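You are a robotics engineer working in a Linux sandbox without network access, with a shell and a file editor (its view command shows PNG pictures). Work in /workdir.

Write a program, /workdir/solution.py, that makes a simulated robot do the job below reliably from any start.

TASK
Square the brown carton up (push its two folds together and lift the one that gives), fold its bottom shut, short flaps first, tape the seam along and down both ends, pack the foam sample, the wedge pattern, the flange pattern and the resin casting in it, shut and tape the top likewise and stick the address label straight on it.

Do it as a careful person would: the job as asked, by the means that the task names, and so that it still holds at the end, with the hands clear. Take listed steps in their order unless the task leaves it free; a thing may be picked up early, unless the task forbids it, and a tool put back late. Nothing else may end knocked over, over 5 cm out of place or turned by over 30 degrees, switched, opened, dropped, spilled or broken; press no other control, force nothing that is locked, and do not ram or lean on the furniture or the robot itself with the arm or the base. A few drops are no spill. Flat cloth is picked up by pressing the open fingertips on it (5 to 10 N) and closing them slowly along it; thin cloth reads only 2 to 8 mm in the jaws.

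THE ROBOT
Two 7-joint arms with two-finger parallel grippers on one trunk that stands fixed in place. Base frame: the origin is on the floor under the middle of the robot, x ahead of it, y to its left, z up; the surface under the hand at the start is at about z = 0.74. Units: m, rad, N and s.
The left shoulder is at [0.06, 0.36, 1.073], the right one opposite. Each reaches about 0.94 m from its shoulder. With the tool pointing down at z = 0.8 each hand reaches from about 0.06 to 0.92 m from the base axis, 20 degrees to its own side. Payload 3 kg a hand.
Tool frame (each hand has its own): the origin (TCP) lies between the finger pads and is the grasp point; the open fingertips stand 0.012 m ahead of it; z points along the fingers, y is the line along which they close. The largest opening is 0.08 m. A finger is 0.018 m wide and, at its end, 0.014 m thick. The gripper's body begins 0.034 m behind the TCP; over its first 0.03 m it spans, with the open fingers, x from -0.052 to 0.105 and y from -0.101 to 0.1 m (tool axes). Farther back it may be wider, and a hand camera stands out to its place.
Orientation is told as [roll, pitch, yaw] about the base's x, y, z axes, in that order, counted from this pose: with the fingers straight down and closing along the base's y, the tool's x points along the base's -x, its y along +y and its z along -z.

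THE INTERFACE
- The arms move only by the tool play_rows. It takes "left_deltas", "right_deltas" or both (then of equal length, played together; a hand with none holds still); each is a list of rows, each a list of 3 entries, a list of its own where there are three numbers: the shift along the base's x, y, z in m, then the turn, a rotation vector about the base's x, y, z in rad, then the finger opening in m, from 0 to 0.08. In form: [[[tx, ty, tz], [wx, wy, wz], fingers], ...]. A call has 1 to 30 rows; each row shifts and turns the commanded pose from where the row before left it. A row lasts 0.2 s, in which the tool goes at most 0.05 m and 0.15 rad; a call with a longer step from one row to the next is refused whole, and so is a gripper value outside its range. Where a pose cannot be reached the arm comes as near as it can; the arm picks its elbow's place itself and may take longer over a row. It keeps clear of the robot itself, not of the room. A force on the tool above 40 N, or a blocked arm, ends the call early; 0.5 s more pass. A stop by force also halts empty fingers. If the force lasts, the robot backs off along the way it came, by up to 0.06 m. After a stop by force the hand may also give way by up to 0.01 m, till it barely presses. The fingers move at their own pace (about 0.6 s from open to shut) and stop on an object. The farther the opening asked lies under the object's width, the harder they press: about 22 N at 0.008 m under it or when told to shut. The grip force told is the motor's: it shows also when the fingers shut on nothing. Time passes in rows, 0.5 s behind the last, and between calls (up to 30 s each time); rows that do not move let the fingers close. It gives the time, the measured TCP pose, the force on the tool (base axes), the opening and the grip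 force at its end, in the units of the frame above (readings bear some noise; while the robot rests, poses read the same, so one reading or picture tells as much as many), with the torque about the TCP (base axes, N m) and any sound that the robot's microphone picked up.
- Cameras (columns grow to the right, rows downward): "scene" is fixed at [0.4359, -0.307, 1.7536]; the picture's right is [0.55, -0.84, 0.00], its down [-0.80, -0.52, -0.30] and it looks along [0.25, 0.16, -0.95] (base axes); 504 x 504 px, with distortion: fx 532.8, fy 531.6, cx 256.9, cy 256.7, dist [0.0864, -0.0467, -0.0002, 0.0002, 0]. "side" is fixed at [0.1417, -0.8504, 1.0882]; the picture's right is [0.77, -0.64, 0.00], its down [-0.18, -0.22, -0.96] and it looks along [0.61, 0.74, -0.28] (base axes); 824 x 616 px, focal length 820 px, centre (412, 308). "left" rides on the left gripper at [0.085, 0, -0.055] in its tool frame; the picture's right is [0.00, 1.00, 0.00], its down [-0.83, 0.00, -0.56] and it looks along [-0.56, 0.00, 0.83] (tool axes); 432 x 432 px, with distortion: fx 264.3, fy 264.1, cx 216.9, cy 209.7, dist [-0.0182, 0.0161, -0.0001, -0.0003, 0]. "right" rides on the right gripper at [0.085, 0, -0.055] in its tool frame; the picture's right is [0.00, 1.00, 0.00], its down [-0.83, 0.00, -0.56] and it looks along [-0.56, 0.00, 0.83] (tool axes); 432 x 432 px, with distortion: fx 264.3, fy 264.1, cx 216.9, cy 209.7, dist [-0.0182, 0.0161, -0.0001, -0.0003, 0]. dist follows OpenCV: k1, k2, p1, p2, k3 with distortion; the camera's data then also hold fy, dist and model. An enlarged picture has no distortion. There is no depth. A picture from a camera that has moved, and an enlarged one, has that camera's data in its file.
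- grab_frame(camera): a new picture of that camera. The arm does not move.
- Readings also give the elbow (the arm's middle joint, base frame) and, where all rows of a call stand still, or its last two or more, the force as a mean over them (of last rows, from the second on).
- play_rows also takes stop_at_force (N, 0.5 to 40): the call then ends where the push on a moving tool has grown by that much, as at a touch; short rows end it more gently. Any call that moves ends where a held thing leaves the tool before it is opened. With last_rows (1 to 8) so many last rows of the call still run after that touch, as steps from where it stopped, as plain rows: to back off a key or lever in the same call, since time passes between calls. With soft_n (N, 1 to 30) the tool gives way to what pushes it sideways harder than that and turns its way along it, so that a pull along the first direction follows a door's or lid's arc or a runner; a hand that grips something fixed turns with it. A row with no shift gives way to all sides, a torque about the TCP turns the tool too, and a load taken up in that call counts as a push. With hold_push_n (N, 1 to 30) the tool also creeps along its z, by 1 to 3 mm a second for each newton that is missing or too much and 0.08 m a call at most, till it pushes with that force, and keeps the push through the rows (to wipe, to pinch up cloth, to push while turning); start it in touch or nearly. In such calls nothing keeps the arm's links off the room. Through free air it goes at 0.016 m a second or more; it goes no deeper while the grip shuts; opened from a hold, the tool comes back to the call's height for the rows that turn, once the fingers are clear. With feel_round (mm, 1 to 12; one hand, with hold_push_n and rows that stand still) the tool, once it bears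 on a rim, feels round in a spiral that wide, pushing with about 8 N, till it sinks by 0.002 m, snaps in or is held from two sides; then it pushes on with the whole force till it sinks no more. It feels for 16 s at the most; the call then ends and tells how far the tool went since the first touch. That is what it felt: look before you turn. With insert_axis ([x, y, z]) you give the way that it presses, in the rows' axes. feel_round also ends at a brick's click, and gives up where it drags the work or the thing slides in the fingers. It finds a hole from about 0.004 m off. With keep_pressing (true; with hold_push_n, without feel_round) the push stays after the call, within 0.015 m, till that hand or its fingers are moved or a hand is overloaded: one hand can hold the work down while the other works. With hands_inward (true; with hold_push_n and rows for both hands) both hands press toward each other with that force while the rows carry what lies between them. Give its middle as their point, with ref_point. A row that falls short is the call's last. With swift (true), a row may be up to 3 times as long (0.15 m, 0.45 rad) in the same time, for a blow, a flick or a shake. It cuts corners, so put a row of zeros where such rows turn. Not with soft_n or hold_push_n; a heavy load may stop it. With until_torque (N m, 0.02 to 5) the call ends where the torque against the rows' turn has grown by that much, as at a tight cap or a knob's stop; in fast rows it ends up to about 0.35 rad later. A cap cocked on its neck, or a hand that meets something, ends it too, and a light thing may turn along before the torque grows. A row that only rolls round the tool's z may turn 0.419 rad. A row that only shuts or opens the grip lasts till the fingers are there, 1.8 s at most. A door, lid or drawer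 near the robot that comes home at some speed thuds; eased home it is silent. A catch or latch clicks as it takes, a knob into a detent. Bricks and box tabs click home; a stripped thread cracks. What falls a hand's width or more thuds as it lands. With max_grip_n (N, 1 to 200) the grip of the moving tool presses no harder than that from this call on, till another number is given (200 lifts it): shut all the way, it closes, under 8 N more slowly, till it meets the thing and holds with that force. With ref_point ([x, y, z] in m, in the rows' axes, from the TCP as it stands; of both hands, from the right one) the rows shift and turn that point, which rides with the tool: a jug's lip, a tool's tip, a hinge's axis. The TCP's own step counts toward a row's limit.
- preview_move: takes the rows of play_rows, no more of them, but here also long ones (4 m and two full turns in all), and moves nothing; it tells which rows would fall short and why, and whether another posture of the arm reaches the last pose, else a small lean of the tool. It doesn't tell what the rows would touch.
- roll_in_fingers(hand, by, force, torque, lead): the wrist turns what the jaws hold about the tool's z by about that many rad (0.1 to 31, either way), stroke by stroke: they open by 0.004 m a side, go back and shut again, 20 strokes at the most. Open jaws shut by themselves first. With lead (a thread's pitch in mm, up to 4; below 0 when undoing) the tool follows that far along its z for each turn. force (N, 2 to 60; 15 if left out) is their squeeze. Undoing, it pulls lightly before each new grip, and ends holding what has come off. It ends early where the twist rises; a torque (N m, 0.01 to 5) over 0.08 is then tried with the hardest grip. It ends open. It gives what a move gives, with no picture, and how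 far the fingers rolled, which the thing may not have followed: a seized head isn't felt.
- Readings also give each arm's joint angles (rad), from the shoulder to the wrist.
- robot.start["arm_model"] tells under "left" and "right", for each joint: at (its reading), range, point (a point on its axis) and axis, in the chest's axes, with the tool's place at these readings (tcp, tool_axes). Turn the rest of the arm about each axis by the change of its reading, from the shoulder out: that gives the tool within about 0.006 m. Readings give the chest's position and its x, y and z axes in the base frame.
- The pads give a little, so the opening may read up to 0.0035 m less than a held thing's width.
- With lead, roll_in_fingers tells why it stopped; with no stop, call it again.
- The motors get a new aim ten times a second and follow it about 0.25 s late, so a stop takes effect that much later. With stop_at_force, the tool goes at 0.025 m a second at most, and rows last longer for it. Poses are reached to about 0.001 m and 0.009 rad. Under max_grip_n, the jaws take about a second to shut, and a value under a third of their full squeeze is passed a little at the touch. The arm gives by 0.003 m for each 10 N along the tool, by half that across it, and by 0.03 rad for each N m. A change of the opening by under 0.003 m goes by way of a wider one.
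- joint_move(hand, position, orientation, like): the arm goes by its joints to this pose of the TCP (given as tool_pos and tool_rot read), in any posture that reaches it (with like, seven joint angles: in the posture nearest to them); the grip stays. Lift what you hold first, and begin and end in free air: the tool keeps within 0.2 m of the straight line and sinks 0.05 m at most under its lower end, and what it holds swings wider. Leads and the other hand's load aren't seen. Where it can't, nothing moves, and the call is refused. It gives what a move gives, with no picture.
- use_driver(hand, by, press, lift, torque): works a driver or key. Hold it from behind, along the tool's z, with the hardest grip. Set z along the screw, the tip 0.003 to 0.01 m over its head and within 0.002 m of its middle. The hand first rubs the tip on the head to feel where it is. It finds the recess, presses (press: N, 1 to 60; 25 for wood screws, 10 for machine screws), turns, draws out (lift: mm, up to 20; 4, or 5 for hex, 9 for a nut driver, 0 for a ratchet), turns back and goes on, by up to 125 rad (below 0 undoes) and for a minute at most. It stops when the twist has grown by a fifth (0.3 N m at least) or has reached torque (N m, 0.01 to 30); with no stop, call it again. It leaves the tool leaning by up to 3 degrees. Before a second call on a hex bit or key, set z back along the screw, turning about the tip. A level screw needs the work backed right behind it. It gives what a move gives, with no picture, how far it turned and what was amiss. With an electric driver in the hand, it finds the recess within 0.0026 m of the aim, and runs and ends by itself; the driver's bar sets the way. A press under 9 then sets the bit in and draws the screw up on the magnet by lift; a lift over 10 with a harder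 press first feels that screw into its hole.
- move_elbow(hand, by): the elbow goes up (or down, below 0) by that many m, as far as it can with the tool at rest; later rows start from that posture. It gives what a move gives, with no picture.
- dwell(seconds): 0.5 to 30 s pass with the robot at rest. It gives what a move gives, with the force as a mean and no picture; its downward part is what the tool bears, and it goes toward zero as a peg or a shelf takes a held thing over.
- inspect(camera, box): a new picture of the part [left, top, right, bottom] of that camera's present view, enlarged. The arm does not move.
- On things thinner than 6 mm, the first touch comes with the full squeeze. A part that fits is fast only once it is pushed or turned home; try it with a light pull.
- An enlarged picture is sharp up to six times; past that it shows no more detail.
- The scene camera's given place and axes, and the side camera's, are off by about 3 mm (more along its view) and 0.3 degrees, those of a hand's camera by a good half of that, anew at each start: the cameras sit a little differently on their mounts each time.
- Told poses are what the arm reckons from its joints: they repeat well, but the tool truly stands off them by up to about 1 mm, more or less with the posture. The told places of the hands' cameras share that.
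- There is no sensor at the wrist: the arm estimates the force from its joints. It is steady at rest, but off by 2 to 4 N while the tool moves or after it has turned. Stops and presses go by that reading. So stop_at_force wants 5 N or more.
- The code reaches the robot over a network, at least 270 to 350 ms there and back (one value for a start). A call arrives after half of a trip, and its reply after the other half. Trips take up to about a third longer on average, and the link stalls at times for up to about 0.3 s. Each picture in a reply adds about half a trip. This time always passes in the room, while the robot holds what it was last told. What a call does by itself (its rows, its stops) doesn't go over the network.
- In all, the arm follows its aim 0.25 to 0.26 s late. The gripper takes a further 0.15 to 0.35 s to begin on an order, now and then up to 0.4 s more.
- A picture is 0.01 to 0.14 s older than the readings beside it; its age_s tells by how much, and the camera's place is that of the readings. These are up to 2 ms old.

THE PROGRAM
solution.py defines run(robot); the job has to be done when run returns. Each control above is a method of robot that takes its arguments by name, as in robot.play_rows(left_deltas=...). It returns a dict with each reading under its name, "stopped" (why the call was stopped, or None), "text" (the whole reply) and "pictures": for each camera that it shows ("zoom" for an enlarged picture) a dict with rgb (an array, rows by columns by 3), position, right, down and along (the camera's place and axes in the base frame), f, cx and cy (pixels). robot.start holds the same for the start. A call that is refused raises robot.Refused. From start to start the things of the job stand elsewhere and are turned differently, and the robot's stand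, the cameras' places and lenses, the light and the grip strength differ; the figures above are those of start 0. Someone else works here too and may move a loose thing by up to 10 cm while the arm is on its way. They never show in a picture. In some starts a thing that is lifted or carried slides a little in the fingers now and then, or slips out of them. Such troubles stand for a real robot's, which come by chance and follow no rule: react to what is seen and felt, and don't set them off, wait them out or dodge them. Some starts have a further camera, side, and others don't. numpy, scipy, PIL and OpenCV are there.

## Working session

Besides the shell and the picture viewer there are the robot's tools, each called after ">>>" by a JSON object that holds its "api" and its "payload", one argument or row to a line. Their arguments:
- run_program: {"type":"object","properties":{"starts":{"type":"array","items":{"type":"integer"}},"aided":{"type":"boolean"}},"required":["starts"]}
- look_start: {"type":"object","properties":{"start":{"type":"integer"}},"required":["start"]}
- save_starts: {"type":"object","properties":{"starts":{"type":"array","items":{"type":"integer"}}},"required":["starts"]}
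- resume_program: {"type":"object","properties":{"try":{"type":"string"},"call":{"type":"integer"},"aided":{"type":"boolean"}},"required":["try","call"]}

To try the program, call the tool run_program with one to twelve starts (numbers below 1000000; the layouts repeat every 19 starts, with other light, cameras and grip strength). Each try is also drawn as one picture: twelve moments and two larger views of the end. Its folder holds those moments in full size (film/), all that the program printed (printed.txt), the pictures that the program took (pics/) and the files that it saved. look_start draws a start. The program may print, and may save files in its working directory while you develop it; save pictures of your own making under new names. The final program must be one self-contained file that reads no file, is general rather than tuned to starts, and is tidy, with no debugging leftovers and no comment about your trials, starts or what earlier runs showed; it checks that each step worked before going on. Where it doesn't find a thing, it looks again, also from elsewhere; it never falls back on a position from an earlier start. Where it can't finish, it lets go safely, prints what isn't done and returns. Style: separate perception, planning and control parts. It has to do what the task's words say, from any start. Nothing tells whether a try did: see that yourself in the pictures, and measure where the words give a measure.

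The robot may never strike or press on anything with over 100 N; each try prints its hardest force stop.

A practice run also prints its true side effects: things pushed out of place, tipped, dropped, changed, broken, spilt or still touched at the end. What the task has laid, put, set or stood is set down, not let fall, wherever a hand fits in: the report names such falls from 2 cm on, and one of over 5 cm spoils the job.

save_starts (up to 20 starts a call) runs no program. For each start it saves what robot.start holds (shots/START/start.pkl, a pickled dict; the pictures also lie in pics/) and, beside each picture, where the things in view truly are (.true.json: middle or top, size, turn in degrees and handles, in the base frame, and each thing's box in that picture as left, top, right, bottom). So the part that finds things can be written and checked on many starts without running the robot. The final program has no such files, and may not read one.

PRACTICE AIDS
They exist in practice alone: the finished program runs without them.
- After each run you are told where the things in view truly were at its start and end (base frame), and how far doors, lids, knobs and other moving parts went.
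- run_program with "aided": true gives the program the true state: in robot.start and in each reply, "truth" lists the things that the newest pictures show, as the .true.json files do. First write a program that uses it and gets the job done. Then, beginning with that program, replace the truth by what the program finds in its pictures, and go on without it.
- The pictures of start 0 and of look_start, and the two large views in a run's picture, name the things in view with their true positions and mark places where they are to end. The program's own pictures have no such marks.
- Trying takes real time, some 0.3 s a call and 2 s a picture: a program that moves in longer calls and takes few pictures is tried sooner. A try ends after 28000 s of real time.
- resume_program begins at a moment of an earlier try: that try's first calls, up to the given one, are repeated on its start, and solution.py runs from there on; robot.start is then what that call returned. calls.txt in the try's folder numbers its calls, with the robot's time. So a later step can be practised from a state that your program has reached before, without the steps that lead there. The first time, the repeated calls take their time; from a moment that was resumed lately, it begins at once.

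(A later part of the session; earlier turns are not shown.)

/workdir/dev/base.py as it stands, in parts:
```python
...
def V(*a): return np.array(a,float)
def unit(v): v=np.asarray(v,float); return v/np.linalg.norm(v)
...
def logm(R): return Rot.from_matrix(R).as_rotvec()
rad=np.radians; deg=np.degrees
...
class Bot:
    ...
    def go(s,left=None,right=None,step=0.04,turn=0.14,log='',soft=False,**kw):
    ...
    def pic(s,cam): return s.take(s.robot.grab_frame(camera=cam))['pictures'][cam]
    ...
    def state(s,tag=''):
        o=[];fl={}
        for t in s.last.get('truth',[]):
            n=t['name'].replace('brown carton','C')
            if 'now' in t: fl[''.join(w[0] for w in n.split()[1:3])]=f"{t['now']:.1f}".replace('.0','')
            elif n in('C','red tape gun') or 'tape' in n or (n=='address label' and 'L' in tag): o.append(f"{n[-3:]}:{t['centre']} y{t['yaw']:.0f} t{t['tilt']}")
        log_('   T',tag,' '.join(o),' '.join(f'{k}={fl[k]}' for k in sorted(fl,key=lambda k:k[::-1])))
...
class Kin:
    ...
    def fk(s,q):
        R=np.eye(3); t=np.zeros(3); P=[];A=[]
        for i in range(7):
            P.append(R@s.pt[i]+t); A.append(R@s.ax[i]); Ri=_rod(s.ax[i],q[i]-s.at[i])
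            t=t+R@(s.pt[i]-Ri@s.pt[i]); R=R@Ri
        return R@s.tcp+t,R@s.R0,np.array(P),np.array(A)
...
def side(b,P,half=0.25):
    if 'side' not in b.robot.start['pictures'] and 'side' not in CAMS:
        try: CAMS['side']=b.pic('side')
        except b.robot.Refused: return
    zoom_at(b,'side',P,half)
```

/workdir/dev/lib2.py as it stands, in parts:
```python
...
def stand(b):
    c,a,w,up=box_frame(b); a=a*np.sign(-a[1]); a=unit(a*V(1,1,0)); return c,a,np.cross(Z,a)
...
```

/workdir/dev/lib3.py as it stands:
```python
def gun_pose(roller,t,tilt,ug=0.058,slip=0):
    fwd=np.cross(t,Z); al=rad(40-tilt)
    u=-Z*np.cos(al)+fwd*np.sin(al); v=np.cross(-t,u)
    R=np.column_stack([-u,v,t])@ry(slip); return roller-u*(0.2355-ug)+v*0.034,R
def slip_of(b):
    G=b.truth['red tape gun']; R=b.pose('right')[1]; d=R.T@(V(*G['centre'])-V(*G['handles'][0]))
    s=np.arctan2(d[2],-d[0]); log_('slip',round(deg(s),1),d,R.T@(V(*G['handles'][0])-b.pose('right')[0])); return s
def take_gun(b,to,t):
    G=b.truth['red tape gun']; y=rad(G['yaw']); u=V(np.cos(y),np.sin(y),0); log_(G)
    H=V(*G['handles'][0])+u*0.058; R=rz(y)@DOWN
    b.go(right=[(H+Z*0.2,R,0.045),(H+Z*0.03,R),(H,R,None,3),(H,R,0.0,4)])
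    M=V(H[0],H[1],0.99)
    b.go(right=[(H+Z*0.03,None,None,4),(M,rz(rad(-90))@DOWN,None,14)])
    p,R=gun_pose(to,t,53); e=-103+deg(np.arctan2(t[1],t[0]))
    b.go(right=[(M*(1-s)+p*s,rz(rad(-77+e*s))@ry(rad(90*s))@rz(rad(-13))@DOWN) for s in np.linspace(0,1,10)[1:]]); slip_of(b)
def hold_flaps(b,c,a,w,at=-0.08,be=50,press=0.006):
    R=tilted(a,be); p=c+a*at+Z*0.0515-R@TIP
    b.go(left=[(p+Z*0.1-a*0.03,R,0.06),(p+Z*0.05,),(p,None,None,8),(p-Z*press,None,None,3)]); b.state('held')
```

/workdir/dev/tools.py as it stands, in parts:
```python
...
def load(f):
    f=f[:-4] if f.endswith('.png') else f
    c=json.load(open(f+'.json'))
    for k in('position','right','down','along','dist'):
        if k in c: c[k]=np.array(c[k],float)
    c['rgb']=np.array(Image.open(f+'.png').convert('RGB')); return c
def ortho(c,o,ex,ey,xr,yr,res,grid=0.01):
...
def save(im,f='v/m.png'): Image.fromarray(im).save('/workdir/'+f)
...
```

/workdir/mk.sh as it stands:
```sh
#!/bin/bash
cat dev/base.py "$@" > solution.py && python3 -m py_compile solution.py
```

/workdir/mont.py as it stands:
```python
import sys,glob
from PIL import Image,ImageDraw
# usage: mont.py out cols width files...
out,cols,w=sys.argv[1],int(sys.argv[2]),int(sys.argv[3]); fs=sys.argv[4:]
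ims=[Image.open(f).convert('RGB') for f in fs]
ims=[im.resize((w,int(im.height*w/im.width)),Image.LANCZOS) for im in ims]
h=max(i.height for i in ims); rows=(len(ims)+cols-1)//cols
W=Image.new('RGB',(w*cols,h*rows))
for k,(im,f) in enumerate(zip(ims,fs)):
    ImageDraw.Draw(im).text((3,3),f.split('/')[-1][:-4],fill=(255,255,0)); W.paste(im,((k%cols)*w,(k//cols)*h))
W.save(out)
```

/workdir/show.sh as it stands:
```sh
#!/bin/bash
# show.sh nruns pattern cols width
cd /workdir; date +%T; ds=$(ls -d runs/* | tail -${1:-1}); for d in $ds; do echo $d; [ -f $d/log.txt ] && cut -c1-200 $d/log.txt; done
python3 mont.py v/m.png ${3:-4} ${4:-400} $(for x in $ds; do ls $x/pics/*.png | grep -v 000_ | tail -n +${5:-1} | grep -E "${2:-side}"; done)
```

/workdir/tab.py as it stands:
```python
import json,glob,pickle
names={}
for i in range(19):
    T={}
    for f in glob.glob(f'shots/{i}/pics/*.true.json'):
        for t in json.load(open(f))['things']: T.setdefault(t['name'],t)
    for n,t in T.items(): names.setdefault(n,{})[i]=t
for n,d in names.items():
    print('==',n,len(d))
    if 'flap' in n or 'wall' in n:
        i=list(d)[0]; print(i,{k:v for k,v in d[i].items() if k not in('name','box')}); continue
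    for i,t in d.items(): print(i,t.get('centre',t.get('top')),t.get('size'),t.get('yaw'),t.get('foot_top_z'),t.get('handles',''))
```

>>> {"api": "resume_program", "payload": {
  "try": "020_start3",
  "call": 37,
  "aided": true
}}

```text
start 3: the program ran to its end; ended at 125 s after 8 calls; force stops 1, the hardest at 40 N; side effects: parcel back bottom is still touched; parcel front bottom is still touched; tape gun is still touched; picture: runs/021_start3/film.png
truly, at the start (base frame, m): brown carton middle [0.65, -0.22, 0.742], turned -90.0 degrees; foam sample middle [0.761, -0.072, 0.755], turned -11.0 degrees; brown carton inside top [0.608, -0.22, 0.823], turned -90.0 degrees; wedge pattern middle [0.612, 0.115, 0.753], turned -134.0 degrees; flange pattern middle [0.59, -0.012, 0.755], turned 66.0 degrees; resin casting middle [0.489, 0.086, 0.757], turned 122.0 degrees; address label middle [0.805, 0.04, 0.815], turned -90.0 degrees; brown carton back bottom flap middle [0.561, -0.38, 0.751], turned to 0.0 degrees (shut 90.0, open 0.0); brown carton right bottom flap middle [0.565, -0.41, 0.745], turned to -0.0 degrees (shut 90.0, open 0.0); brown carton back wall middle [0.65, -0.38, 0.751], turned to 178.0 degrees (shut 90.0, open 0.0); brown carton right wall middle [0.65, -0.41, 0.745], turned to 2.0 degrees (shut 90.0, open 0.0); brown carton front bottom flap middle [0.561, -0.22, 0.742], turned to 0.0 degrees (shut 90.0, open 0.0); brown carton left bottom flap middle [0.565, -0.19, 0.748], turned to 0.0 degrees (shut 90.0, open 0.0); brown carton back top flap middle [0.739, -0.38, 0.751], turned to 0.0 degrees (shut 90.0, open 0.0); brown carton right top flap middle [0.735, -0.41, 0.745], turned to -0.0 degrees (shut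 90.0, open 0.0); brown carton left wall middle [0.65, -0.19, 0.748], turned to 2.0 degrees (shut 90.0, open 0.0)
truly, at the end (base frame, m): brown carton middle [0.497, -0.202, 0.869], turned -91.0 degrees; foam sample middle [0.761, -0.072, 0.755], turned -11.0 degrees; brown carton inside top [0.578, -0.203, 0.911], turned -91.0 degrees; wedge pattern middle [0.612, 0.115, 0.753], turned -134.0 degrees; flange pattern middle [0.56, 0.241, 0.755], turned 66.0 degrees; resin casting middle [0.489, 0.086, 0.757], turned 122.0 degrees; address label middle [0.805, 0.04, 0.815], turned -90.0 degrees; brown carton left bottom flap middle [0.579, -0.133, 0.913], turned to 89.6 degrees (shut 90.0, open 0.0); red tape gun middle [0.58, -0.491, 1.008], turned 43.0 degrees; brown carton left wall middle [0.58, -0.092, 0.869], turned to 89.4 degrees (shut 90.0, open 0.0); brown carton front bottom flap middle [0.537, -0.203, 0.919], turned to 87.8 degrees (shut 90.0, open 0.0); brown carton back bottom flap middle [0.62, -0.205, 0.919], turned to 87.4 degrees (shut 90.0, open 0.0); brown carton back wall middle [0.66, -0.206, 0.869], turned to 90.6 degrees (shut 90.0, open 0.0); brown carton right bottom flap middle [0.578, -0.275, 0.914], turned to 89.6 degrees (shut 90.0, open 0.0); brown carton front top flap middle [0.496, -0.202, 0.78], turned to -0.4 degrees (shut 90.0, open 0.0); brown carton back top flap middle [0.659, -0.206, 0.78], turned to 1.7 degrees (shut 90.0, open 0.0)
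truly, parts that move: brown carton back bottom flap turns from 90 (shut) to 0 (open) degrees: 0 at the start, 0 to 87.4 on the way, 87.4 at the end; brown carton right bottom flap turns from 90 (shut) to 0 (open) degrees: -0 at the start, -0 to 89.6 on the way, 89.6 at the end; brown carton back wall turns from 90 (shut) to 0 (open) degrees: 178 at the start, 90.6 to 178 on the way, 90.6 at the end; brown carton right wall turns from 90 (shut) to 0 (open) degrees: 2 at the start, 2 to 89.1 on the way, 89.1 at the end; brown carton front bottom flap turns from 90 (shut) to 0 (open) degrees: 0 at the start, 0 to 87.8 on the way, 87.8 at the end; brown carton left bottom flap turns from 90 (shut) to 0 (open) degrees: 0 at the start, 0 to 89.6 on the way, 89.6 at the end; brown carton back top flap turns from 90 (shut) to 0 (open) degrees: 0 at the start, 0 to 1.7 on the way, 1.7 at the end; brown carton right top flap turns from 90 (shut) to 0 (open) degrees: -0 at the start, -0 to -0 on the way, -0 at the end
```

```bash
cd /workdir; ./show.sh 1 zoom 1 900; tail -2 runs/021*/calls.txt
```

```text
06:22:51
runs/021_start3
[103]  r p550,-621,1019 e-0.3,-0.7,-0.7 a2 F-1,1,1 M-0.1,-0.1,0.1 w50.0 q-2.3,-0.8,1.6,2.1,0.8,1.2,-1.1 
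{'name': 'red tape gun', 'centre': [0.694, -0.656, 0.769], 'size': [0.307, 0.125, 0.058], 'yaw': 10.0, 'tilt': 0, 'foot_top_z': [0.74, 0.798], 'handles': [[0.605, -0.689, 0.769]]}
[109]  r p662,-679,769 e-0.1,0.2,-0.1 a4 F-0,1,1 M-0.1,-0.3,-0.1 w22.0 q-2.8,-1.2,2.1,1.6,1.2,1.1,-1.2 
[114]  r p662,-680,989 e-0.2,-0.6,-1.0 a9 F-2,-0,-3 M0.4,-0.1,-0.2 w22.0 q-2.7,-1.1,1.7,1.5,1.1,1.5,0.5 
[118]  r p572,-481,1044 e-1.2,-0.4,-1.5 a5 F-5,-2,1 M-0.0,0.7,0.1 w22.0 q-1.5,-0.4,1.2,2.7,2.9,1.1,0.8 
slip 13.1 [-0.0913  0.0173  0.0213] [ 0.0571 -0.     -0.0127]
[125]  l p580,-108,936 e0.9,0.3,21.2 a22 F-3,1,14 M0.3,-0.2,-0.2 w60.0 q-0.3,0.9,1.1,2.0,0.0,0.2,-1.3 STOP stopped in row 29 (left hand): the force on the tool passed its limit 
   T abort C:[0.497, -0.202, 0.869] y-91 t90 gun:[0.58, -0.491, 1.008] y43 t103 bb=87.4 fb=87.7 lb=89.6 rb=89.6 ft=-0.4 lt=-0 bw=90.6 lw=89.4
wall 73.11759448051453
44 118.1 s play_rows
45 124.8 s play_rowsTraceback (most recent call last):
  File "/workdir/mont.py", line 7, in <module>
    h=max(i.height for i in ims); rows=(len(ims)+cols-1)//cols
ValueError: max() iterable argument is empty
```

```bash
cd /workdir; sed -i 's/p=c+a\*at+Z\*0.0515-R@TIP/p=c+a*at+Z*0.0515-R@V(0.009,0,0.012)/' dev/lib3.py; cat > dev/e6.py <<'E'
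def main(b,n):
    b.pic('scene'); c,a,w=stand(b); b.showq=True; b.pic('right')
    top=c[2]+0.0515; E=c+a*0.1135; E[2]=top
    hold_flaps(b,c,a,w,at=-0.09,press=0.005); sl=slip_of(b)
    G=lambda P,t:gun_pose(P,w,t,0.058,sl)
    b.go(right=[G(E+a*0.03-Z*0.045,60)]); slip_of(b); side(b,E,0.12)
    b.go(right=[G(E+a*0.009-Z*0.045,60)+(None,8)]); b.state('touch'); side(b,E,0.1)
    b.go(right=[G(E+a*0.009-Z*0.0,60)+(None,8)]); b.state('up'); side(b,E,0.1)
    b.go(right=[G(E+0.009*(a*np.cos(k)+Z*np.sin(k)),60-k*15)+(None,2) for k in np.linspace(0,np.pi/2,5)[1:]]+[G(E-a*0.04+Z*0.009,35)+(None,8)]); b.state('top'); side(b,E,0.1)
E
./mk.sh dev/lib1.py dev/lib2.py dev/lib3.py dev/e6.py
```

```text
(no output)
```

>>> {"api": "resume_program", "payload": {
  "try": "021_start3",
  "call": 44,
  "aided": true
}}

```text
start 3: the program ran to its end; ended at 136 s after 9 calls; force stops 0; side effects: parcel back bottom is still touched; parcel front bottom is still touched; tape gun is still touched; picture: runs/022_start3/film.png
truly, at the start (base frame, m): brown carton middle [0.65, -0.22, 0.742], turned -90.0 degrees; foam sample middle [0.761, -0.072, 0.755], turned -11.0 degrees; brown carton inside top [0.608, -0.22, 0.823], turned -90.0 degrees; wedge pattern middle [0.612, 0.115, 0.753], turned -134.0 degrees; flange pattern middle [0.59, -0.012, 0.755], turned 66.0 degrees; resin casting middle [0.489, 0.086, 0.757], turned 122.0 degrees; address label middle [0.805, 0.04, 0.815], turned -90.0 degrees; brown carton back bottom flap middle [0.561, -0.38, 0.751], turned to 0.0 degrees (shut 90.0, open 0.0); brown carton right bottom flap middle [0.565, -0.41, 0.745], turned to -0.0 degrees (shut 90.0, open 0.0); brown carton back wall middle [0.65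, -0.38, 0.751], turned to 178.0 degrees (shut 90.0, open 0.0); brown carton right wall middle [0.65, -0.41, 0.745], turned to 2.0 degrees (shut 90.0, open 0.0); brown carton front bottom flap middle [0.561, -0.22, 0.742], turned to 0.0 degrees (shut 90.0, open 0.0); brown carton left bottom flap middle [0.565, -0.19, 0.748], turned to 0.0 degrees (shut 90.0, open 0.0); brown carton back top flap middle [0.739, -0.38, 0.751], turned to 0.0 degrees (shut 90.0, open 0.0); brown carton right top flap middle [0.735, -0.41, 0.745], turned to -0.0 degrees (shut 90.0, open 0.0); brown carton left wall middle [0.65, -0.19, 0.748], turned to 2.0 degrees (shut 90.0, open 0.0)
truly, at the end (base frame, m): brown carton middle [0.496, -0.201, 0.869], turned -91.0 degrees; foam sample middle [0.761, -0.072, 0.755], turned -11.0 degrees; brown carton inside top [0.577, -0.202, 0.911], turned -91.0 degrees; wedge pattern middle [0.612, 0.115, 0.753], turned -134.0 degrees; flange pattern middle [0.56, 0.241, 0.755], turned 66.0 degrees; resin casting middle [0.489, 0.086, 0.757], turned 122.0 degrees; address label middle [0.805, 0.04, 0.815], turned -90.0 degrees; brown carton left bottom flap middle [0.578, -0.132, 0.913], turned to 89.8 degrees (shut 90.0, open 0.0); red tape gun middle [0.574, -0.43, 0.987], turned 86.0 degrees; brown carton left wall middle [0.579, -0.091, 0.869], turned to 89.3 degrees (shut 90.0, open 0.0); brown carton front bottom flap middle [0.536, -0.202, 0.917], turned to 90.0 degrees (shut 90.0, open 0.0); brown carton back bottom flap middle [0.619, -0.205, 0.917], turned to 90.0 degrees (shut 90.0, open 0.0); brown carton back wall middle [0.659, -0.205, 0.869], turned to 90.7 degrees (shut 90.0, open 0.0); brown carton right bottom flap middle [0.577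, -0.274, 0.913], turned to 89.8 degrees (shut 90.0, open 0.0); brown carton right wall middle [0.576, -0.315, 0.869], turned to 89.3 degrees (shut 90.0, open 0.0); brown carton back top flap middle [0.659, -0.205, 0.78], turned to 0.8 degrees (shut 90.0, open 0.0)
truly, parts that move: brown carton back bottom flap turns from 90 (shut) to 0 (open) degrees: 0 at the start, 0 to 90 on the way, 90 at the end; brown carton right bottom flap turns from 90 (shut) to 0 (open) degrees: -0 at the start, -0 to 89.8 on the way, 89.8 at the end; brown carton back wall turns from 90 (shut) to 0 (open) degrees: 178 at the start, 90.7 to 178 on the way, 90.7 at the end; brown carton right wall turns from 90 (shut) to 0 (open) degrees: 2 at the start, 2 to 89.3 on the way, 89.3 at the end; brown carton front bottom flap turns from 90 (shut) to 0 (open) degrees: 0 at the start, 0 to 90 on the way, 90 at the end; brown carton left bottom flap turns from 90 (shut) to 0 (open) degrees: 0 at the start, 0 to 89.8 on the way, 89.8 at the end; brown carton back top flap turns from 90 (shut) to 0 (open) degrees: 0 at the start, 0 to 0.9 on the way, 0.8 at the end; brown carton right top flap turns from 90 (shut) to 0 (open) degrees: -0 at the start, -0 to -0 on the way, -0 at the end
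```

```bash
cd /workdir; ./show.sh 1 'zoom|right' 3 600; tail -2 runs/022*/calls.txt
```

```text
06:27:51
runs/022_start3
[126]  l p581,-110,934 e1.5,0.5,4.3 a6 F-1,-1,17 M0.5,-0.2,-0.3 w59.5 q-0.3,0.9,1.1,2.0,0.0,0.2,-1.3 
   T held C:[0.496, -0.201, 0.869] y-91 t90 gun:[0.572, -0.49, 1.007] y88 t90 bb=90 fb=90 lb=89.7 rb=89.7 bt=0.8 lt=-0 bw=90.7 lw=89.3
slip 0.4 [-0.0936  0.017   0.0007] [ 0.0584  0.     -0.    ]
[130]  r p574,-440,1030 e0.3,0.3,-0.2 a9 F-4,-1,0 M0.0,0.5,-0.1 w22.0 q1.1,-0.7,-1.5,2.7,2.9,0.9,-0.2 
slip 0.2 [-0.0938  0.0174  0.0003] [0.0582 0.0004 0.0003]
[134]  r p574,-426,1026 e-0.2,-6.7,-4.3 a18 F-5,-2,0 M-0.1,0.6,0.1 w22.0 q1.2,-0.8,-1.5,2.7,2.9,0.9,-0.3 
   T touch C:[0.496, -0.201, 0.869] y-91 t90 gun:[0.575, -0.43, 0.987] y86 t91 bb=90 fb=90 lb=89.8 rb=89.8 lt=-0 bw=90.7 lw=89.3 rw=89.3
[136]  r p574,-426,1027 e-0.5,-6.9,-48.9 a18 F-4,-1,-0 M-0.1,0.6,-0.1 w22.0 q1.2,-0.8,-1.5,2.7,2.9,0.9,-0.3 
   > right hand out of reach, approached as far as the arm can: row 1 (row 1: joint 5 at its end (1 is at the shoulder); short by 0.006 m and 0.0 rad)
   T abort C:[0.496, -0.201, 0.869] y-91 t90 gun:[0.574, -0.43, 0.987] y86 t91 bb=90 fb=90 lb=89.8 rb=89.8 lt=-0 bw=90.7 lw=89.3 rw=89.3
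wall 90.18535614013672
52 134.3 s inspect
53 135.5 s play_rows
```

View /workdir/v/m.png

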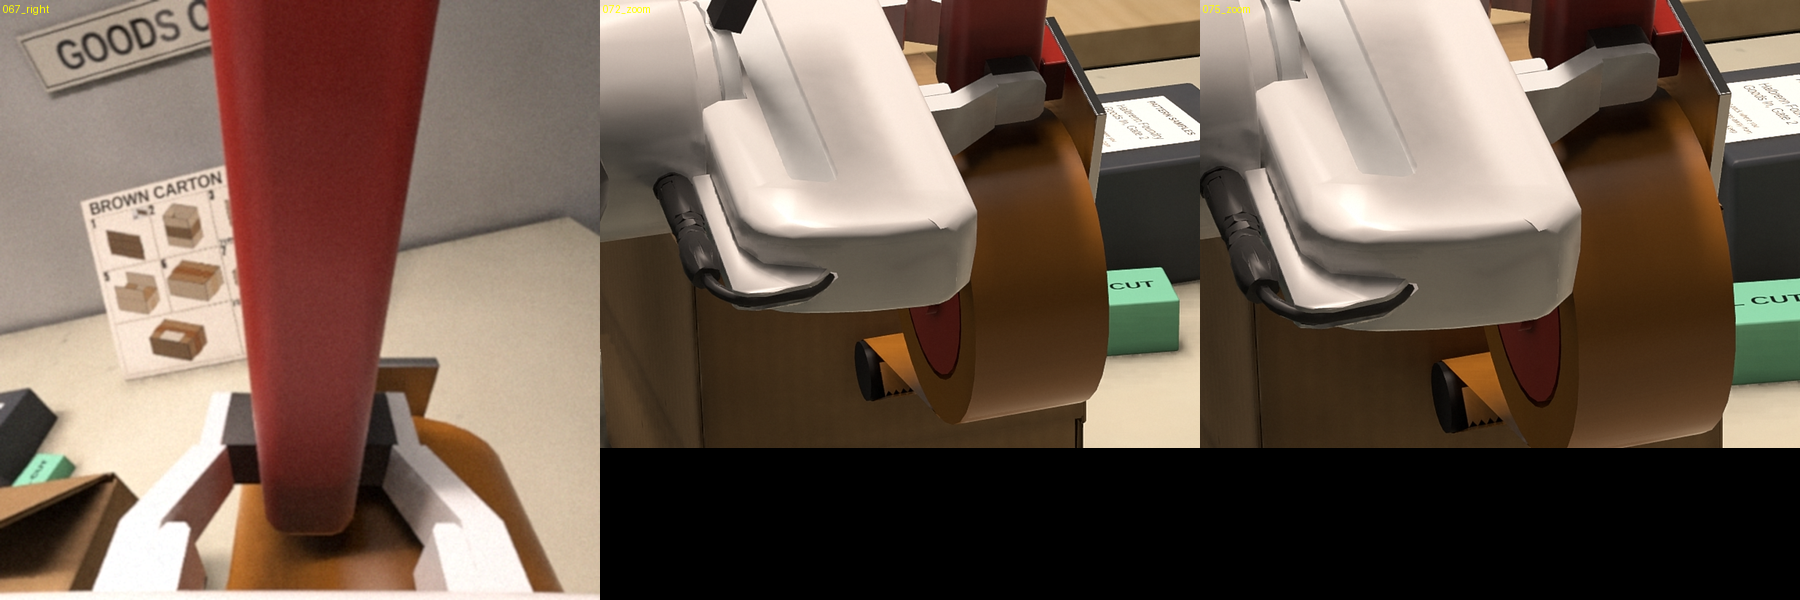

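```bash
cd /workdir; cat >> dev/tools.py <<'E'
def swivel(h,q):
    P=KIN[h].fk(q)[2]; S,E,W=P[0],P[3],P[4]; n=unit(W-S); up=unit(Z-n*n[2]); out=np.cross(n,up)*(1 if h=='right' else -1)
    return deg(np.arctan2((E-S)@out,(E-S)@up))
def iksw(h,p,R,sw,q,it=60):
    k=KIN[h]; q=np.array(q,float)
    for i in range(it):
        p0,R0,P,A=k.fk(q); s0=swivel(h,q); e=np.r_[p-p0,0.3*logm(R@R0.T),0.2*rad((sw-s0+180)%360-180)]
        if np.linalg.norm(e)<3e-4: return q
        Js=np.r_[[0.2*rad((swivel(h,q+1e-4*np.eye(7)[j])-s0+180)%360-180)/1e-4 for j in range(4)],0,0,0]
        J=np.vstack([np.cross(A,p0-P).T,0.3*A.T,Js]); dq=np.linalg.solve(J.T@J+1e-4*np.eye(7),J.T@e); q+=dq*min(1,0.4/np.abs(dq).max())
    return None
E
cat > /tmp/t.py <<'E'
import sys; sys.path.insert(0,'dev')
from tools import *
exec(open('dev/lib3.py').read())
print(swivel('right',V(1.2,-0.8,-1.5,2.7,2.9,0.9,-0.3)),swivel('right',V(-1.5,-0.4,1.2,2.7,2.9,1.1,0.8)))
for ya,xc,top in((-90,0.578,0.92),(-110,0.578,0.92),(-110,0.5,0.843),(-110,0.62,0.843)):
  a=V(np.cos(rad(ya)),np.sin(rad(ya)),0); w=np.cross(Z,a); c=V(xc,-0.2,top)
  path=[(c+a*0.125-Z*0.045,60),(c+a*0.11+Z*0.012,35),(c+Z*0.012,10),(c-a*0.11+Z*0.012,-10),(c-a*0.125-Z*0.045,-30),(c-a*0.125-Z*0.045,0)]
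  print(ya,xc,top)
  for sw in(-30,0,30,60,90,120):
    q=V(-1.5,-0.4,1.2,2.7,2.5,1.1,0); o=[]
    for P,t in path:
        r=iksw('right',*gun_pose(P,w,t),sw,q)
        if r is None: o.append('   --   '); continue
        q=r; o.append('%4.1f %4.1f %4.1f %4.1f'%tuple(q[3:]))
    print('  sw',sw,' | '.join(o))
E
python3 /tmp/t.py
```

```text
45.799498570226454 -21.545609199394985
-90 0.578 0.92
  sw -30  2.7  3.1  1.1  0.9 |  2.6  3.2  0.7  0.4 |  2.5  3.8  0.6 -0.6 |  2.2  4.3  0.7 -1.3 |  2.0  4.4  0.8 -1.6 |  2.2  4.3  0.8 -1.0
  sw 0  2.7  3.0  1.0  0.4 |  2.7  3.3  0.7 -0.2 |  2.5  3.8  0.9 -1.0 |  2.2  4.1  1.1 -1.5 |  2.1  4.1  1.2 -1.7 |  2.3  4.1  1.1 -1.2
  sw 30  2.7  2.9  0.9 -0.0 |  2.7  3.3  0.8 -0.7 |  2.6  3.7  1.2 -1.3 |  2.3  3.9  1.4 -1.7 |  2.1  3.8  1.5 -2.0 |  2.3  3.8  1.5 -1.5
  sw 60  2.7  2.9  0.8 -0.6 |  2.7  3.3  0.9 -1.2 |  2.6  3.5  1.4 -1.7 |  2.3  3.6  1.7 -2.0 |  2.1  3.5  1.8 -2.3 |  2.3  3.5  1.7 -1.8
  sw 90  2.6  3.0  0.7 -1.1 |  2.7  3.3  1.0 -1.7 |  2.6  3.2  1.5 -2.1 |  2.3  3.1  1.8 -2.4 |  2.2  3.0  1.8 -2.7 |  2.4  3.1  1.8 -2.2
  sw 120  2.6  3.1  0.6 -1.8 |  2.7  3.2  1.0 -2.2 |  2.6  2.9  1.5 -2.6 |  2.3  2.7  1.7 -2.8 |  2.1  2.6  1.7 -3.0 |  2.3  2.7  1.6 -2.6
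-110 0.578 0.92
  sw -30  2.9  3.6  0.8  0.6 |  2.7  3.9  0.6 -0.2 |  2.4  4.4  0.7 -1.0 |  1.9  4.7  0.9 -1.6 |  1.7  4.8  1.0 -1.9 |  1.9  4.7  0.9 -1.3
  sw 0  2.9  3.6  1.1  0.1 |  2.8  3.9  0.9 -0.6 |  2.4  4.3  1.2 -1.2 |  1.9  4.4  1.3 -1.7 |  1.7  4.4  1.3 -1.9 |  1.9  4.4  1.3 -1.4
  sw 30  3.0  3.4  1.2 -0.3 |  2.8  3.8  1.2 -1.0 |  2.4  4.0  1.6 -1.4 |  1.9  4.1  1.6 -1.8 |  1.7  4.0  1.6 -2.1 |  2.0  4.1  1.6 -1.6
  sw 60  3.0  3.2  1.3 -0.7 |  2.9  3.6  1.5 -1.3 |  2.5  3.7  1.9 -1.7 |  2.0  3.7  1.9 -2.1 |  1.7  3.6  1.9 -2.3 |  2.0  3.6  1.9 -1.8
  sw 90  3.0  3.0  1.3 -1.2 |  2.9  3.3  1.6 -1.7 |  2.5  3.2  2.0 -2.1 |  2.0  3.1  2.0 -2.4 |  1.8  3.1  2.0 -2.7 |  2.1  3.1  2.0 -2.2
  sw 120  3.0  2.8  1.2 -1.6 |  2.9  2.9  1.6 -2.1 |  2.5  2.7  1.9 -2.6 |  2.0  2.6  1.9 -2.8 |  1.7  2.6  1.8 -3.0 |  2.0  2.6  1.9 -2.6
-110 0.5 0.843
  sw -30  3.1  3.8  1.1  0.6 |  3.0  4.1  0.8 -0.2 |  2.6  4.5  0.9 -0.9 |  2.1  4.8  1.0 -1.4 |  1.8  4.8  1.0 -1.8 |  2.1  4.7  1.0 -1.2
  sw 0  3.2  3.6  1.4  0.3 |  3.0  4.0  1.2 -0.5 |  2.6  4.3  1.3 -1.0 |  2.1  4.5  1.4 -1.5 |  1.8  4.5  1.4 -1.8 |  2.1  4.4  1.4 -1.2
  sw 30  3.2  3.2  1.5 -0.2 |  3.1  3.8  1.5 -0.8 |  2.6  4.1  1.8 -1.2 |  2.1  4.1  1.8 -1.6 |  1.8  4.1  1.8 -1.9 |  2.1  4.1  1.8 -1.4
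  sw 60  3.2  2.8  1.5 -0.6 |  3.1  3.4  1.7 -1.2 |  2.7  3.7  2.1 -1.5 |  2.2  3.7  2.1 -1.9 |  1.9  3.6  2.0 -2.2 |  2.2  3.7  2.1 -1.7
  sw 90  3.1  2.5  1.2 -1.0 |  3.1  3.0  1.7 -1.6 |  2.7  3.1  2.2 -2.0 |  2.2  3.1  2.2 -2.3 |  1.9  3.0  2.1 -2.6 |  2.2  3.0  2.2 -2.1
  sw 120  3.1  2.4  0.9 -1.4 |  3.1  2.6  1.5 -2.0 |  2.7  2.5  2.0 -2.5 |  2.2  2.5  2.0 -2.8 |  1.9  2.5  2.0 -2.9 |  2.2  2.5  2.0 -2.5
-110 0.62 0.843
  sw -30  2.7  3.7  1.1  0.6 |  2.6  3.9  0.8 -0.1 |  2.2  4.4  0.8 -0.9 |  1.8  4.7  0.9 -1.5 |  1.4  4.8  1.0 -1.9 |  1.8  4.7  0.9 -1.3
  sw 0  2.8  3.6  1.3  0.2 |  2.7  3.8  1.1 -0.4 |  2.3  4.2  1.2 -1.1 |  1.8  4.4  1.2 -1.6 |  1.4  4.4  1.3 -1.9 |  1.8  4.3  1.3 -1.3
  sw 30  2.8  3.3  1.5 -0.2 |  2.7  3.7  1.4 -0.8 |  2.3  3.9  1.6 -1.3 |  1.8  4.0  1.6 -1.7 |  1.5  4.0  1.6 -2.0 |  1.8  4.0  1.6 -1.5
  sw 60  2.8  3.0  1.5 -0.6 |  2.8  3.4  1.6 -1.2 |  2.4  3.5  1.8 -1.6 |  1.9  3.6  1.8 -2.0 |  1.5  3.5  1.8 -2.3 |  1.9  3.5  1.8 -1.8
  sw 90  2.8  2.8  1.3 -1.1 |  2.8  3.0  1.6 -1.6 |  2.4  3.1  1.9 -2.0 |  1.9  3.1  1.9 -2.4 |  1.5  3.0  1.8 -2.6 |  1.9  3.0  1.9 -2.1
  sw 120  2.8  2.6  1.1 -1.5 |  2.8  2.7  1.5 -2.0 |  2.4  2.6  1.8 -2.4 |  1.8  2.6  1.8 -2.7 |  1.5  2.5  1.7 -2.9 |  1.9  2.6  1.8 -2.5
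```

```bash
cd /workdir; cat > /tmp/t.py <<'E'
import sys; sys.path.insert(0,'dev')
from tools import *
ims=[]
for i in range(19):
    c=load(f'shots/{i}/pics/000_scene')
    im=ortho(c,V(0,0,0.74),V(0,-1,0),V(1,0,0),(-0.55,0.95),(0.2,1.15),0.004,grid=0)
    for x in np.arange(0.3,1.1,0.1): cv2.line(im,(0,int((1.15-x)/0.004)),(12,int((1.15-x)/0.004)),(255,255,0))
    for y in np.arange(-0.8,0.6,0.2): cv2.line(im,(int((0.55-y)/0.004),im.shape[0]-12),(int((0.55-y)/0.004),im.shape[0]),(255,255,0) if abs(y)>0.01 else (255,0,0))
    cv2.putText(im,str(i),(15,20),0,0.7,(0,255,255),2); ims.append(im)
ims.append(ims[0]*0)
save(np.vstack([np.hstack(ims[k:k+5]) for k in range(0,20,5)]))
E
python3 /tmp/t.py; python3 tab.py | cut -c1-200
```

```text
== brown carton 17
0 [0.703, -0.266, 0.742] [0.22, 0.096, 0.004] -73.0 [0.74, 0.743] 
2 [0.575, -0.267, 0.742] [0.22, 0.096, 0.004] -74.0 [0.74, 0.743] 
3 [0.65, -0.22, 0.742] [0.22, 0.096, 0.004] -90.0 [0.74, 0.743] 
4 [0.644, -0.192, 0.742] [0.22, 0.096, 0.004] -88.0 [0.74, 0.743] 
5 [0.485, -0.348, 0.742] [0.22, 0.096, 0.004] -88.0 [0.74, 0.743] 
6 [0.549, -0.25, 0.742] [0.22, 0.096, 0.004] -64.0 [0.74, 0.743] 
7 [0.697, -0.18, 0.742] [0.22, 0.096, 0.004] -89.0 [0.74, 0.743] 
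8 [0.735, -0.179, 0.742] [0.22, 0.096, 0.004] -102.0 [0.74, 0.743] 
9 [0.62, -0.256, 0.742] [0.22, 0.096, 0.004] -110.0 [0.74, 0.743] 
10 [0.693, -0.219, 0.742] [0.22, 0.096, 0.004] -98.0 [0.74, 0.743] 
11 [0.607, -0.253, 0.742] [0.22, 0.096, 0.004] -24.0 [0.74, 0.743] 
12 [0.565, -0.318, 0.742] [0.22, 0.096, 0.004] 26.0 [0.74, 0.743] 
13 [0.688, -0.291, 0.742] [0.22, 0.096, 0.004] -70.0 [0.74, 0.743] 
14 [0.7, -0.22, 0.742] [0.22, 0.096, 0.004] -90.0 [0.74, 0.743] 
15 [0.587, -0.271, 0.742] [0.22, 0.096, 0.004] -74.0 [0.74, 0.743] 
16 [0.693, -0.268, 0.742] [0.22, 0.096, 0.004] -101.0 [0.74, 0.743] 
18 [0.723, -0.175, 0.742] [0.22, 0.096, 0.004] -87.0 [0.74, 0.743] 
== foam sample 19
0 [0.538, 0.03, 0.755] [0.08, 0.045, 0.03] -135.0 [0.74, 0.77] 
1 [0.447, 0.152, 0.755] [0.08, 0.045, 0.03] 104.0 [0.74, 0.77] 
2 [0.578, -0.088, 0.755] [0.08, 0.045, 0.03] 130.0 [0.74, 0.77] 
3 [0.761, -0.072, 0.755] [0.08, 0.045, 0.03] -11.0 [0.74, 0.77] 
4 [0.602, 0.015, 0.755] [0.08, 0.045, 0.03] -94.0 [0.74, 0.77] 
5 [0.446, -0.087, 0.755] [0.08, 0.045, 0.03] 122.0 [0.74, 0.77] 
6 [0.522, 0.171, 0.755] [0.08, 0.045, 0.03] 31.0 [0.74, 0.77] 
7 [0.58, 0.17, 0.755] [0.08, 0.045, 0.03] -175.0 [0.74, 0.77] 
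8 [0.744, 0.281, 0.755] [0.08, 0.045, 0.03] 26.0 [0.74, 0.77] 
9 [0.598, 0.046, 0.755] [0.08, 0.045, 0.03] -85.0 [0.74, 0.77] 
10 [0.825, -0.072, 0.755] [0.08, 0.045, 0.03] 148.0 [0.74, 0.77] 
11 [0.693, -0.075, 0.755] [0.08, 0.045, 0.03] -178.0 [0.74, 0.77] 
12 [0.658, -0.001, 0.755] [0.08, 0.045, 0.03] 74.0 [0.74, 0.77] 
13 [0.554, -0.09, 0.755] [0.08, 0.045, 0.03] 134.0 [0.74, 0.77] 
14 [0.7, 0.036, 0.755] [0.08, 0.045, 0.03] -180.0 [0.74, 0.77] 
15 [0.633, 0.08, 0.755] [0.08, 0.045, 0.03] -27.0 [0.74, 0.77] 
16 [0.665, -0.002, 0.755] [0.08, 0.045, 0.03] 83.0 [0.74, 0.77] 
17 [0.487, 0.183, 0.755] [0.08, 0.045, 0.03] -133.0 [0.74, 0.77] 
18 [0.493, 0.202, 0.755] [0.08, 0.045, 0.03] -91.0 [0.74, 0.77] 
== brown carton inside 19
0 [0.663, -0.278, 0.823] [0.208, 0.148] -73.0 None 
1 [0.683, -0.1, 0.823] [0.208, 0.148] -148.0 None 
2 [0.534, -0.279, 0.823] [0.208, 0.148] -74.0 None 
3 [0.608, -0.22, 0.823] [0.208, 0.148] -90.0 None 
4 [0.602, -0.194, 0.823] [0.208, 0.148] -88.0 None 
5 [0.443, -0.35, 0.823] [0.208, 0.148] -88.0 None 
6 [0.511, -0.269, 0.823] [0.208, 0.148] -64.0 None 
7 [0.655, -0.18, 0.823] [0.208, 0.148] -89.0 None 
8 [0.694, -0.169, 0.823] [0.208, 0.148] -102.0 None 
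9 [0.58, -0.242, 0.823] [0.208, 0.148] -110.0 None 
10 [0.651, -0.213, 0.823] [0.208, 0.148] -98.0 None 
11 [0.59, -0.291, 0.823] [0.208, 0.148] -24.0 None 
12 [0.583, -0.356, 0.823] [0.208, 0.148] 26.0 None 
13 [0.648, -0.305, 0.823] [0.208, 0.148] -70.0 None 
14 [0.658, -0.22, 0.823] [0.208, 0.148] -90.0 None 
15 [0.547, -0.282, 0.823] [0.208, 0.148] -74.0 None 
16 [0.651, -0.26, 0.823] [0.208, 0.148] -101.0 None 
17 [0.471, -0.219, 0.823] [0.208, 0.148] -76.0 None 
18 [0.681, -0.178, 0.823] [0.208, 0.148] -87.0 None 
== wedge pattern 19
0 [0.657, 0.064, 0.753] [0.08, 0.042, 0.026] 43.0 [0.74, 0.766] 
1 [0.499, 0.033, 0.753] [0.08, 0.042, 0.026] 44.0 [0.74, 0.766] 
2 [0.528, 0.148, 0.753] [0.08, 0.042, 0.026] -8.0 [0.74, 0.766] 
3 [0.612, 0.115, 0.753] [0.08, 0.042, 0.026] -134.0 [0.74, 0.766] 
4 [0.624, 0.224, 0.753] [0.08, 0.042, 0.026] 60.0 [0.74, 0.766] 
5 [0.425, 0.083, 0.753] [0.08, 0.042, 0.026] 77.0 [0.74, 0.766] 
6 [0.499, 0.021, 0.753] [0.08, 0.042, 0.026] 85.0 [0.74, 0.766] 
7 [0.756, 0.189, 0.753] [0.08, 0.042, 0.026] -46.0 [0.74, 0.766] 
8 [0.736, -0.001, 0.753] [0.08, 0.042, 0.026] 145.0 [0.74, 0.766] 
9 [0.682, 0.179, 0.753] [0.08, 0.042, 0.026] 58.0 [0.74, 0.766] 
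10 [0.658, 0.228, 0.753] [0.08, 0.042, 0.026] 134.0 [0.74, 0.766] 
11 [0.723, 0.096, 0.753] [0.08, 0.042, 0.026] 31.0 [0.74, 0.766] 
12 [0.485, 0.174, 0.753] [0.08, 0.042, 0.026] 133.0 [0.74, 0.766] 
13 [0.642, 0.123, 0.753] [0.08, 0.042, 0.026] -179.0 [0.74, 0.766] 
14 [0.571, -0.074, 0.753] [0.08, 0.042, 0.026] -175.0 [0.74, 0.766] 
15 [0.472, 0.044, 0.753] [0.08, 0.042, 0.026] -122.0 [0.74, 0.766] 
16 [0.541, 0.074, 0.753] [0.08, 0.042, 0.026] 79.0 [0.74, 0.766] 
17 [0.456, 0.023, 0.753] [0.08, 0.042, 0.026] 113.0 [0.74, 0.766] 
18 [0.601, 0.227, 0.753] [0.08, 0.042, 0.026] 100.0 [0.74, 0.766] 
== flange pattern 19
0 [0.534, 0.188, 0.755] [0.054, 0.054, 0.03] -4.0 [0.74, 0.77] 
1 [0.531, 0.288, 0.755] [0.054, 0.054, 0.03] 111.0 [0.74, 0.77] 
2 [0.616, 0.056, 0.755] [0.054, 0.054, 0.03] 151.0 [0.74, 0.77] 
3 [0.59, -0.012, 0.755] [0.054, 0.054, 0.03] 66.0 [0.74, 0.77] 
4 [0.521, 0.044, 0.755] [0.054, 0.054, 0.03] 62.0 [0.74, 0.77] 
5 [0.553, 0.13, 0.755] [0.054, 0.054, 0.03] -100.0 [0.74, 0.77] 
6 [0.459, -0.069, 0.755] [0.054, 0.054, 0.03] -179.0 [0.74, 0.77] 
7 [0.609, -0.014, 0.755] [0.054, 0.054, 0.03] -12.0 [0.74, 0.77] 
8 [0.635, 0.093, 0.755] [0.054, 0.054, 0.03] 73.0 [0.74, 0.77] 
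9 [0.506, 0.059, 0.755] [0.054, 0.054, 0.03] 170.0 [0.74, 0.77] 
10 [0.791, 0.065, 0.755] [0.054, 0.054, 0.03] 145.0 [0.74, 0.77] 
11 [0.594, -0.051, 0.755] [0.054, 0.054, 0.03] 168.0 [0.74, 0.77] 
12 [0.587, 0.132, 0.755] [0.054, 0.054, 0.03] 5.0 [0.74, 0.77] 
13 [0.468, 0.024, 0.755] [0.054, 0.054, 0.03] -71.0 [0.74, 0.77] 
14 [0.815, -0.07, 0.755] [0.054, 0.054, 0.03] -59.0 [0.74, 0.77] 
15 [0.758, -0.098, 0.755] [0.054, 0.054, 0.03] 125.0 [0.74, 0.77] 
16 [0.729, 0.21, 0.755] [0.054, 0.054, 0.03] 138.0 [0.74, 0.77] 
17 [0.648, 0.163, 0.755] [0.054, 0.054, 0.03] -16.0 [0.74, 0.77] 
18 [0.715, 0.042, 0.755] [0.054, 0.054, 0.03] -83.0 [0.74, 0.77] 
== resin casting 19
0 [0.614, -0.091, 0.757] [0.068, 0.036, 0.034] -116.0 [0.74, 0.774] 
1 [0.627, 0.11, 0.757] [0.068, 0.036, 0.034] -86.0 [0.74, 0.774] 
2 [0.466, -0.011, 0.757] [0.068, 0.036, 0.034] 108.0 [0.74, 0.774] 
3 [0.489, 0.086, 0.757] [0.068, 0.036, 0.034] 122.0 [0.74, 0.774] 
4 [0.609, 0.124, 0.757] [0.068, 0.036, 0.034] -1.0 [0.74, 0.774] 
5 [0.587, -0.048, 0.757] [0.068, 0.036, 0.034] 71.0 [0.74, 0.774] 
6 [0.405, 0.018, 0.757] [0.068, 0.036, 0.034] -61.0 [0.74, 0.774] 
7 [0.638, 0.085, 0.757] [0.068, 0.036, 0.034] 122.0 [0.74, 0.774] 
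8 [0.738, 0.11, 0.757] [0.068, 0.036, 0.034] -134.0 [0.74, 0.774] 
9 [0.402, 0.1, 0.757] [0.068, 0.036, 0.034] 73.0 [0.74, 0.774] 
10 [0.632, -0.018, 0.757] [0.068, 0.036, 0.034] 147.0 [0.74, 0.774] 
11 [0.556, 0.074, 0.757] [0.068, 0.036, 0.034] 2.0 [0.74, 0.774] 
12 [0.459, 0.036, 0.757] [0.068, 0.036, 0.034] -157.0 [0.74, 0.774] 
13 [0.572, 0.027, 0.757] [0.068, 0.036, 0.034] 155.0 [0.74, 0.774] 
14 [0.661, 0.17, 0.757] [0.068, 0.036, 0.034] 141.0 [0.74, 0.774] 
15 [0.563, -0.008, 0.757] [0.068, 0.036, 0.034] -8.0 [0.74, 0.774] 
16 [0.575, -0.079, 0.757] [0.068, 0.036, 0.034] 80.0 [0.74, 0.774] 
17 [0.538, -0.013, 0.757] [0.068, 0.036, 0.034] -109.0 [0.74, 0.774] 
18 [0.721, 0.294, 0.757] [0.068, 0.036, 0.034] -107.0 [0.74, 0.774] 
== address label 19
0 [0.777, -0.039, 0.815] [0.076, 0.114, 0.0] -73.0 [0.814, 0.816] 
1 [0.755, 0.14, 0.815] [0.076, 0.114, 0.0] -90.0 [0.814, 0.816] 
2 [0.729, -0.019, 0.815] [0.076, 0.114, 0.0] -61.0 [0.814, 0.816] 
3 [0.805, 0.04, 0.815] [0.076, 0.114, 0.0] -90.0 [0.814, 0.816] 
4 [0.832, 0.027, 0.815] [0.076, 0.114, 0.0] -90.0 [0.814, 0.816] 
5 [0.675, 0.038, 0.815] [0.076, 0.114, 0.0] -87.0 [0.814, 0.816] 
6 [0.739, -0.031, 0.815] [0.076, 0.114, 0.0] -112.0 [0.814, 0.816] 
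7 [0.832, 0.046, 0.815] [0.076, 0.114, 0.0] -108.0 [0.814, 0.816] 
8 [0.894, 0.089, 0.815] [0.076, 0.114, 0.0] -112.0 [0.814, 0.816] 
9 [0.705, 0.04, 0.815] [0.076, 0.114, 0.0] -90.0 [0.814, 0.816] 
10 [0.885, 0.073, 0.815] [0.076, 0.114, 0.0] -94.0 [0.814, 0.816] 
11 [0.836, -0.044, 0.815] [0.076, 0.114, 0.0] -80.0 [0.814, 0.816] 
12 [0.777, 0.043, 0.815] [0.076, 0.114, 0.0] -62.0 [0.814, 0.816] 
13 [0.763, -0.005, 0.815] [0.076, 0.114, 0.0] -127.0 [0.814, 0.816] 
14 [0.855, 0.04, 0.815] [0.076, 0.114, 0.0] -90.0 [0.814, 0.816] 
15 [0.771, 0.097, 0.815] [0.076, 0.114, 0.0] -99.0 [0.814, 0.816] 
16 [0.873, 0.079, 0.815] [0.076, 0.114, 0.0] -65.0 [0.814, 0.816] 
17 [0.723, 0.022, 0.815] [0.076, 0.114, 0.0] -74.0 [0.814, 0.816] 
18 [0.805, 0.14, 0.815] [0.076, 0.114, 0.0] -90.0 [0.814, 0.816] 
== brown carton left bottom flap 17
0 {'centre': [0.613, -0.262, 0.748], 'handles': [[0.59, -0.296, 0.749]], 'moves': 'turns', 'axis': [0.29, -0.96, 0.03], 'pivot': [0.652, -0.25, 0.748], 'now': 0.0, 'shut_open': [90.0, 0.0]}
== brown carton front bottom flap 18
0 {'centre': [0.618, -0.292, 0.742], 'handles': [[0.577, -0.267, 0.742]], 'moves': 'turns', 'axis': [-0.29, 0.96, 0.0], 'pivot': [0.657, -0.28, 0.742], 'now': 0.0, 'shut_open': [90.0, 0.0]}
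== brown carton back bottom flap 18
0 {'centre': [0.665, -0.445, 0.751], 'handles': [[0.645, -0.488, 0.751]], 'moves': 'turns', 'axis': [0.29, -0.96, 0.0], 'pivot': [0.704, -0.433, 0.751], 'now': 0.0, 'shut_open': [90.0, 0.0]}
== brown carton right bottom flap 16
0 {'centre': [0.677, -0.472, 0.745], 'handles': [[0.639, -0.457, 0.744]], 'moves': 'turns', 'axis': [-0.29, 0.96, -0.03], 'pivot': [0.716, -0.46, 0.745], 'now': -0.0, 'shut_open': [90.0, 0.0]}
== brown carton left wall 19
0 {'centre': [0.694, -0.237, 0.748], 'moves': 'turns', 'axis': [-0.96, -0.29, 0.0], 'pivot': [0.718, -0.313, 0.749], 'now': 2.0, 'shut_open': [90.0, 0.0]}
== brown carton back wall 19
0 {'centre': [0.75, -0.419, 0.751], 'moves': 'turns', 'axis': [-0.96, -0.29, 0.0], 'pivot': [0.782, -0.524, 0.749], 'now': 178.0, 'shut_open': [90.0, 0.0]}
== label feeder 9
0 [0.802, -0.031, 0.777] [0.12, 0.118, 0.075] -73.0 [0.74, 0.815] 
1 [0.781, 0.14, 0.777] [0.12, 0.118, 0.075] -90.0 [0.74, 0.815] 
7 [0.856, 0.038, 0.777] [0.12, 0.118, 0.075] -108.0 [0.74, 0.815] 
9 [0.731, 0.04, 0.777] [0.12, 0.118, 0.075] -90.0 [0.74, 0.815] 
12 [0.8, 0.055, 0.777] [0.12, 0.118, 0.075] -62.0 [0.74, 0.815] 
15 [0.797, 0.093, 0.777] [0.12, 0.118, 0.075] -99.0 [0.74, 0.815] 
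16 [0.897, 0.09, 0.777] [0.12, 0.118, 0.075] -65.0 [0.74, 0.815] 
17 [0.748, 0.029, 0.777] [0.12, 0.118, 0.075] -74.0 [0.74, 0.815] 
18 [0.831, 0.14, 0.777] [0.12, 0.118, 0.075] -90.0 [0.74, 0.815] 
== brown carton right wall 11
0 {'centre': [0.759, -0.448, 0.745], 'moves': 'turns', 'axis': [-0.96, -0.29, 0.0], 'pivot': [0.735, -0.371, 0.743], 'now': 2.0, 'shut_open': [90.0, 0.0]}
== brown carton back top flap 10
1 {'centre': [0.617, -0.296, 0.751], 'handles': [[0.634, -0.323, 0.751]], 'moves': 'turns', 'axis': [0.85, 0.53, 0.0], 'pivot': [0.596, -0.261, 0.751], 'now': 0.0, 'shut_open': [90.0, 0.0]}
== brown carton right top flap 6
1 {'centre': [0.59, -0.308, 0.745], 'handles': [[0.607, -0.336, 0.745]], 'moves': 'turns', 'axis': [-0.85, -0.53, 0.03], 'pivot': [0.568, -0.274, 0.745], 'now': -0.0, 'shut_open': [90.0, 0.0]}
== brown carton front top flap 12
1 {'centre': [0.753, -0.211, 0.742], 'handles': [[0.77, -0.238, 0.742]], 'moves': 'turns', 'axis': [-0.85, -0.53, 0.0], 'pivot': [0.731, -0.176, 0.742], 'now': 0.0, 'shut_open': [90.0, 0.0]}
== brown carton left top flap 13
1 {'centre': [0.776, -0.191, 0.748], 'handles': [[0.793, -0.219, 0.748]], 'moves': 'turns', 'axis': [0.85, 0.53, -0.03], 'pivot': [0.754, -0.157, 0.748], 'now': 0.0, 'shut_open': [90.0, 0.0]}
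```

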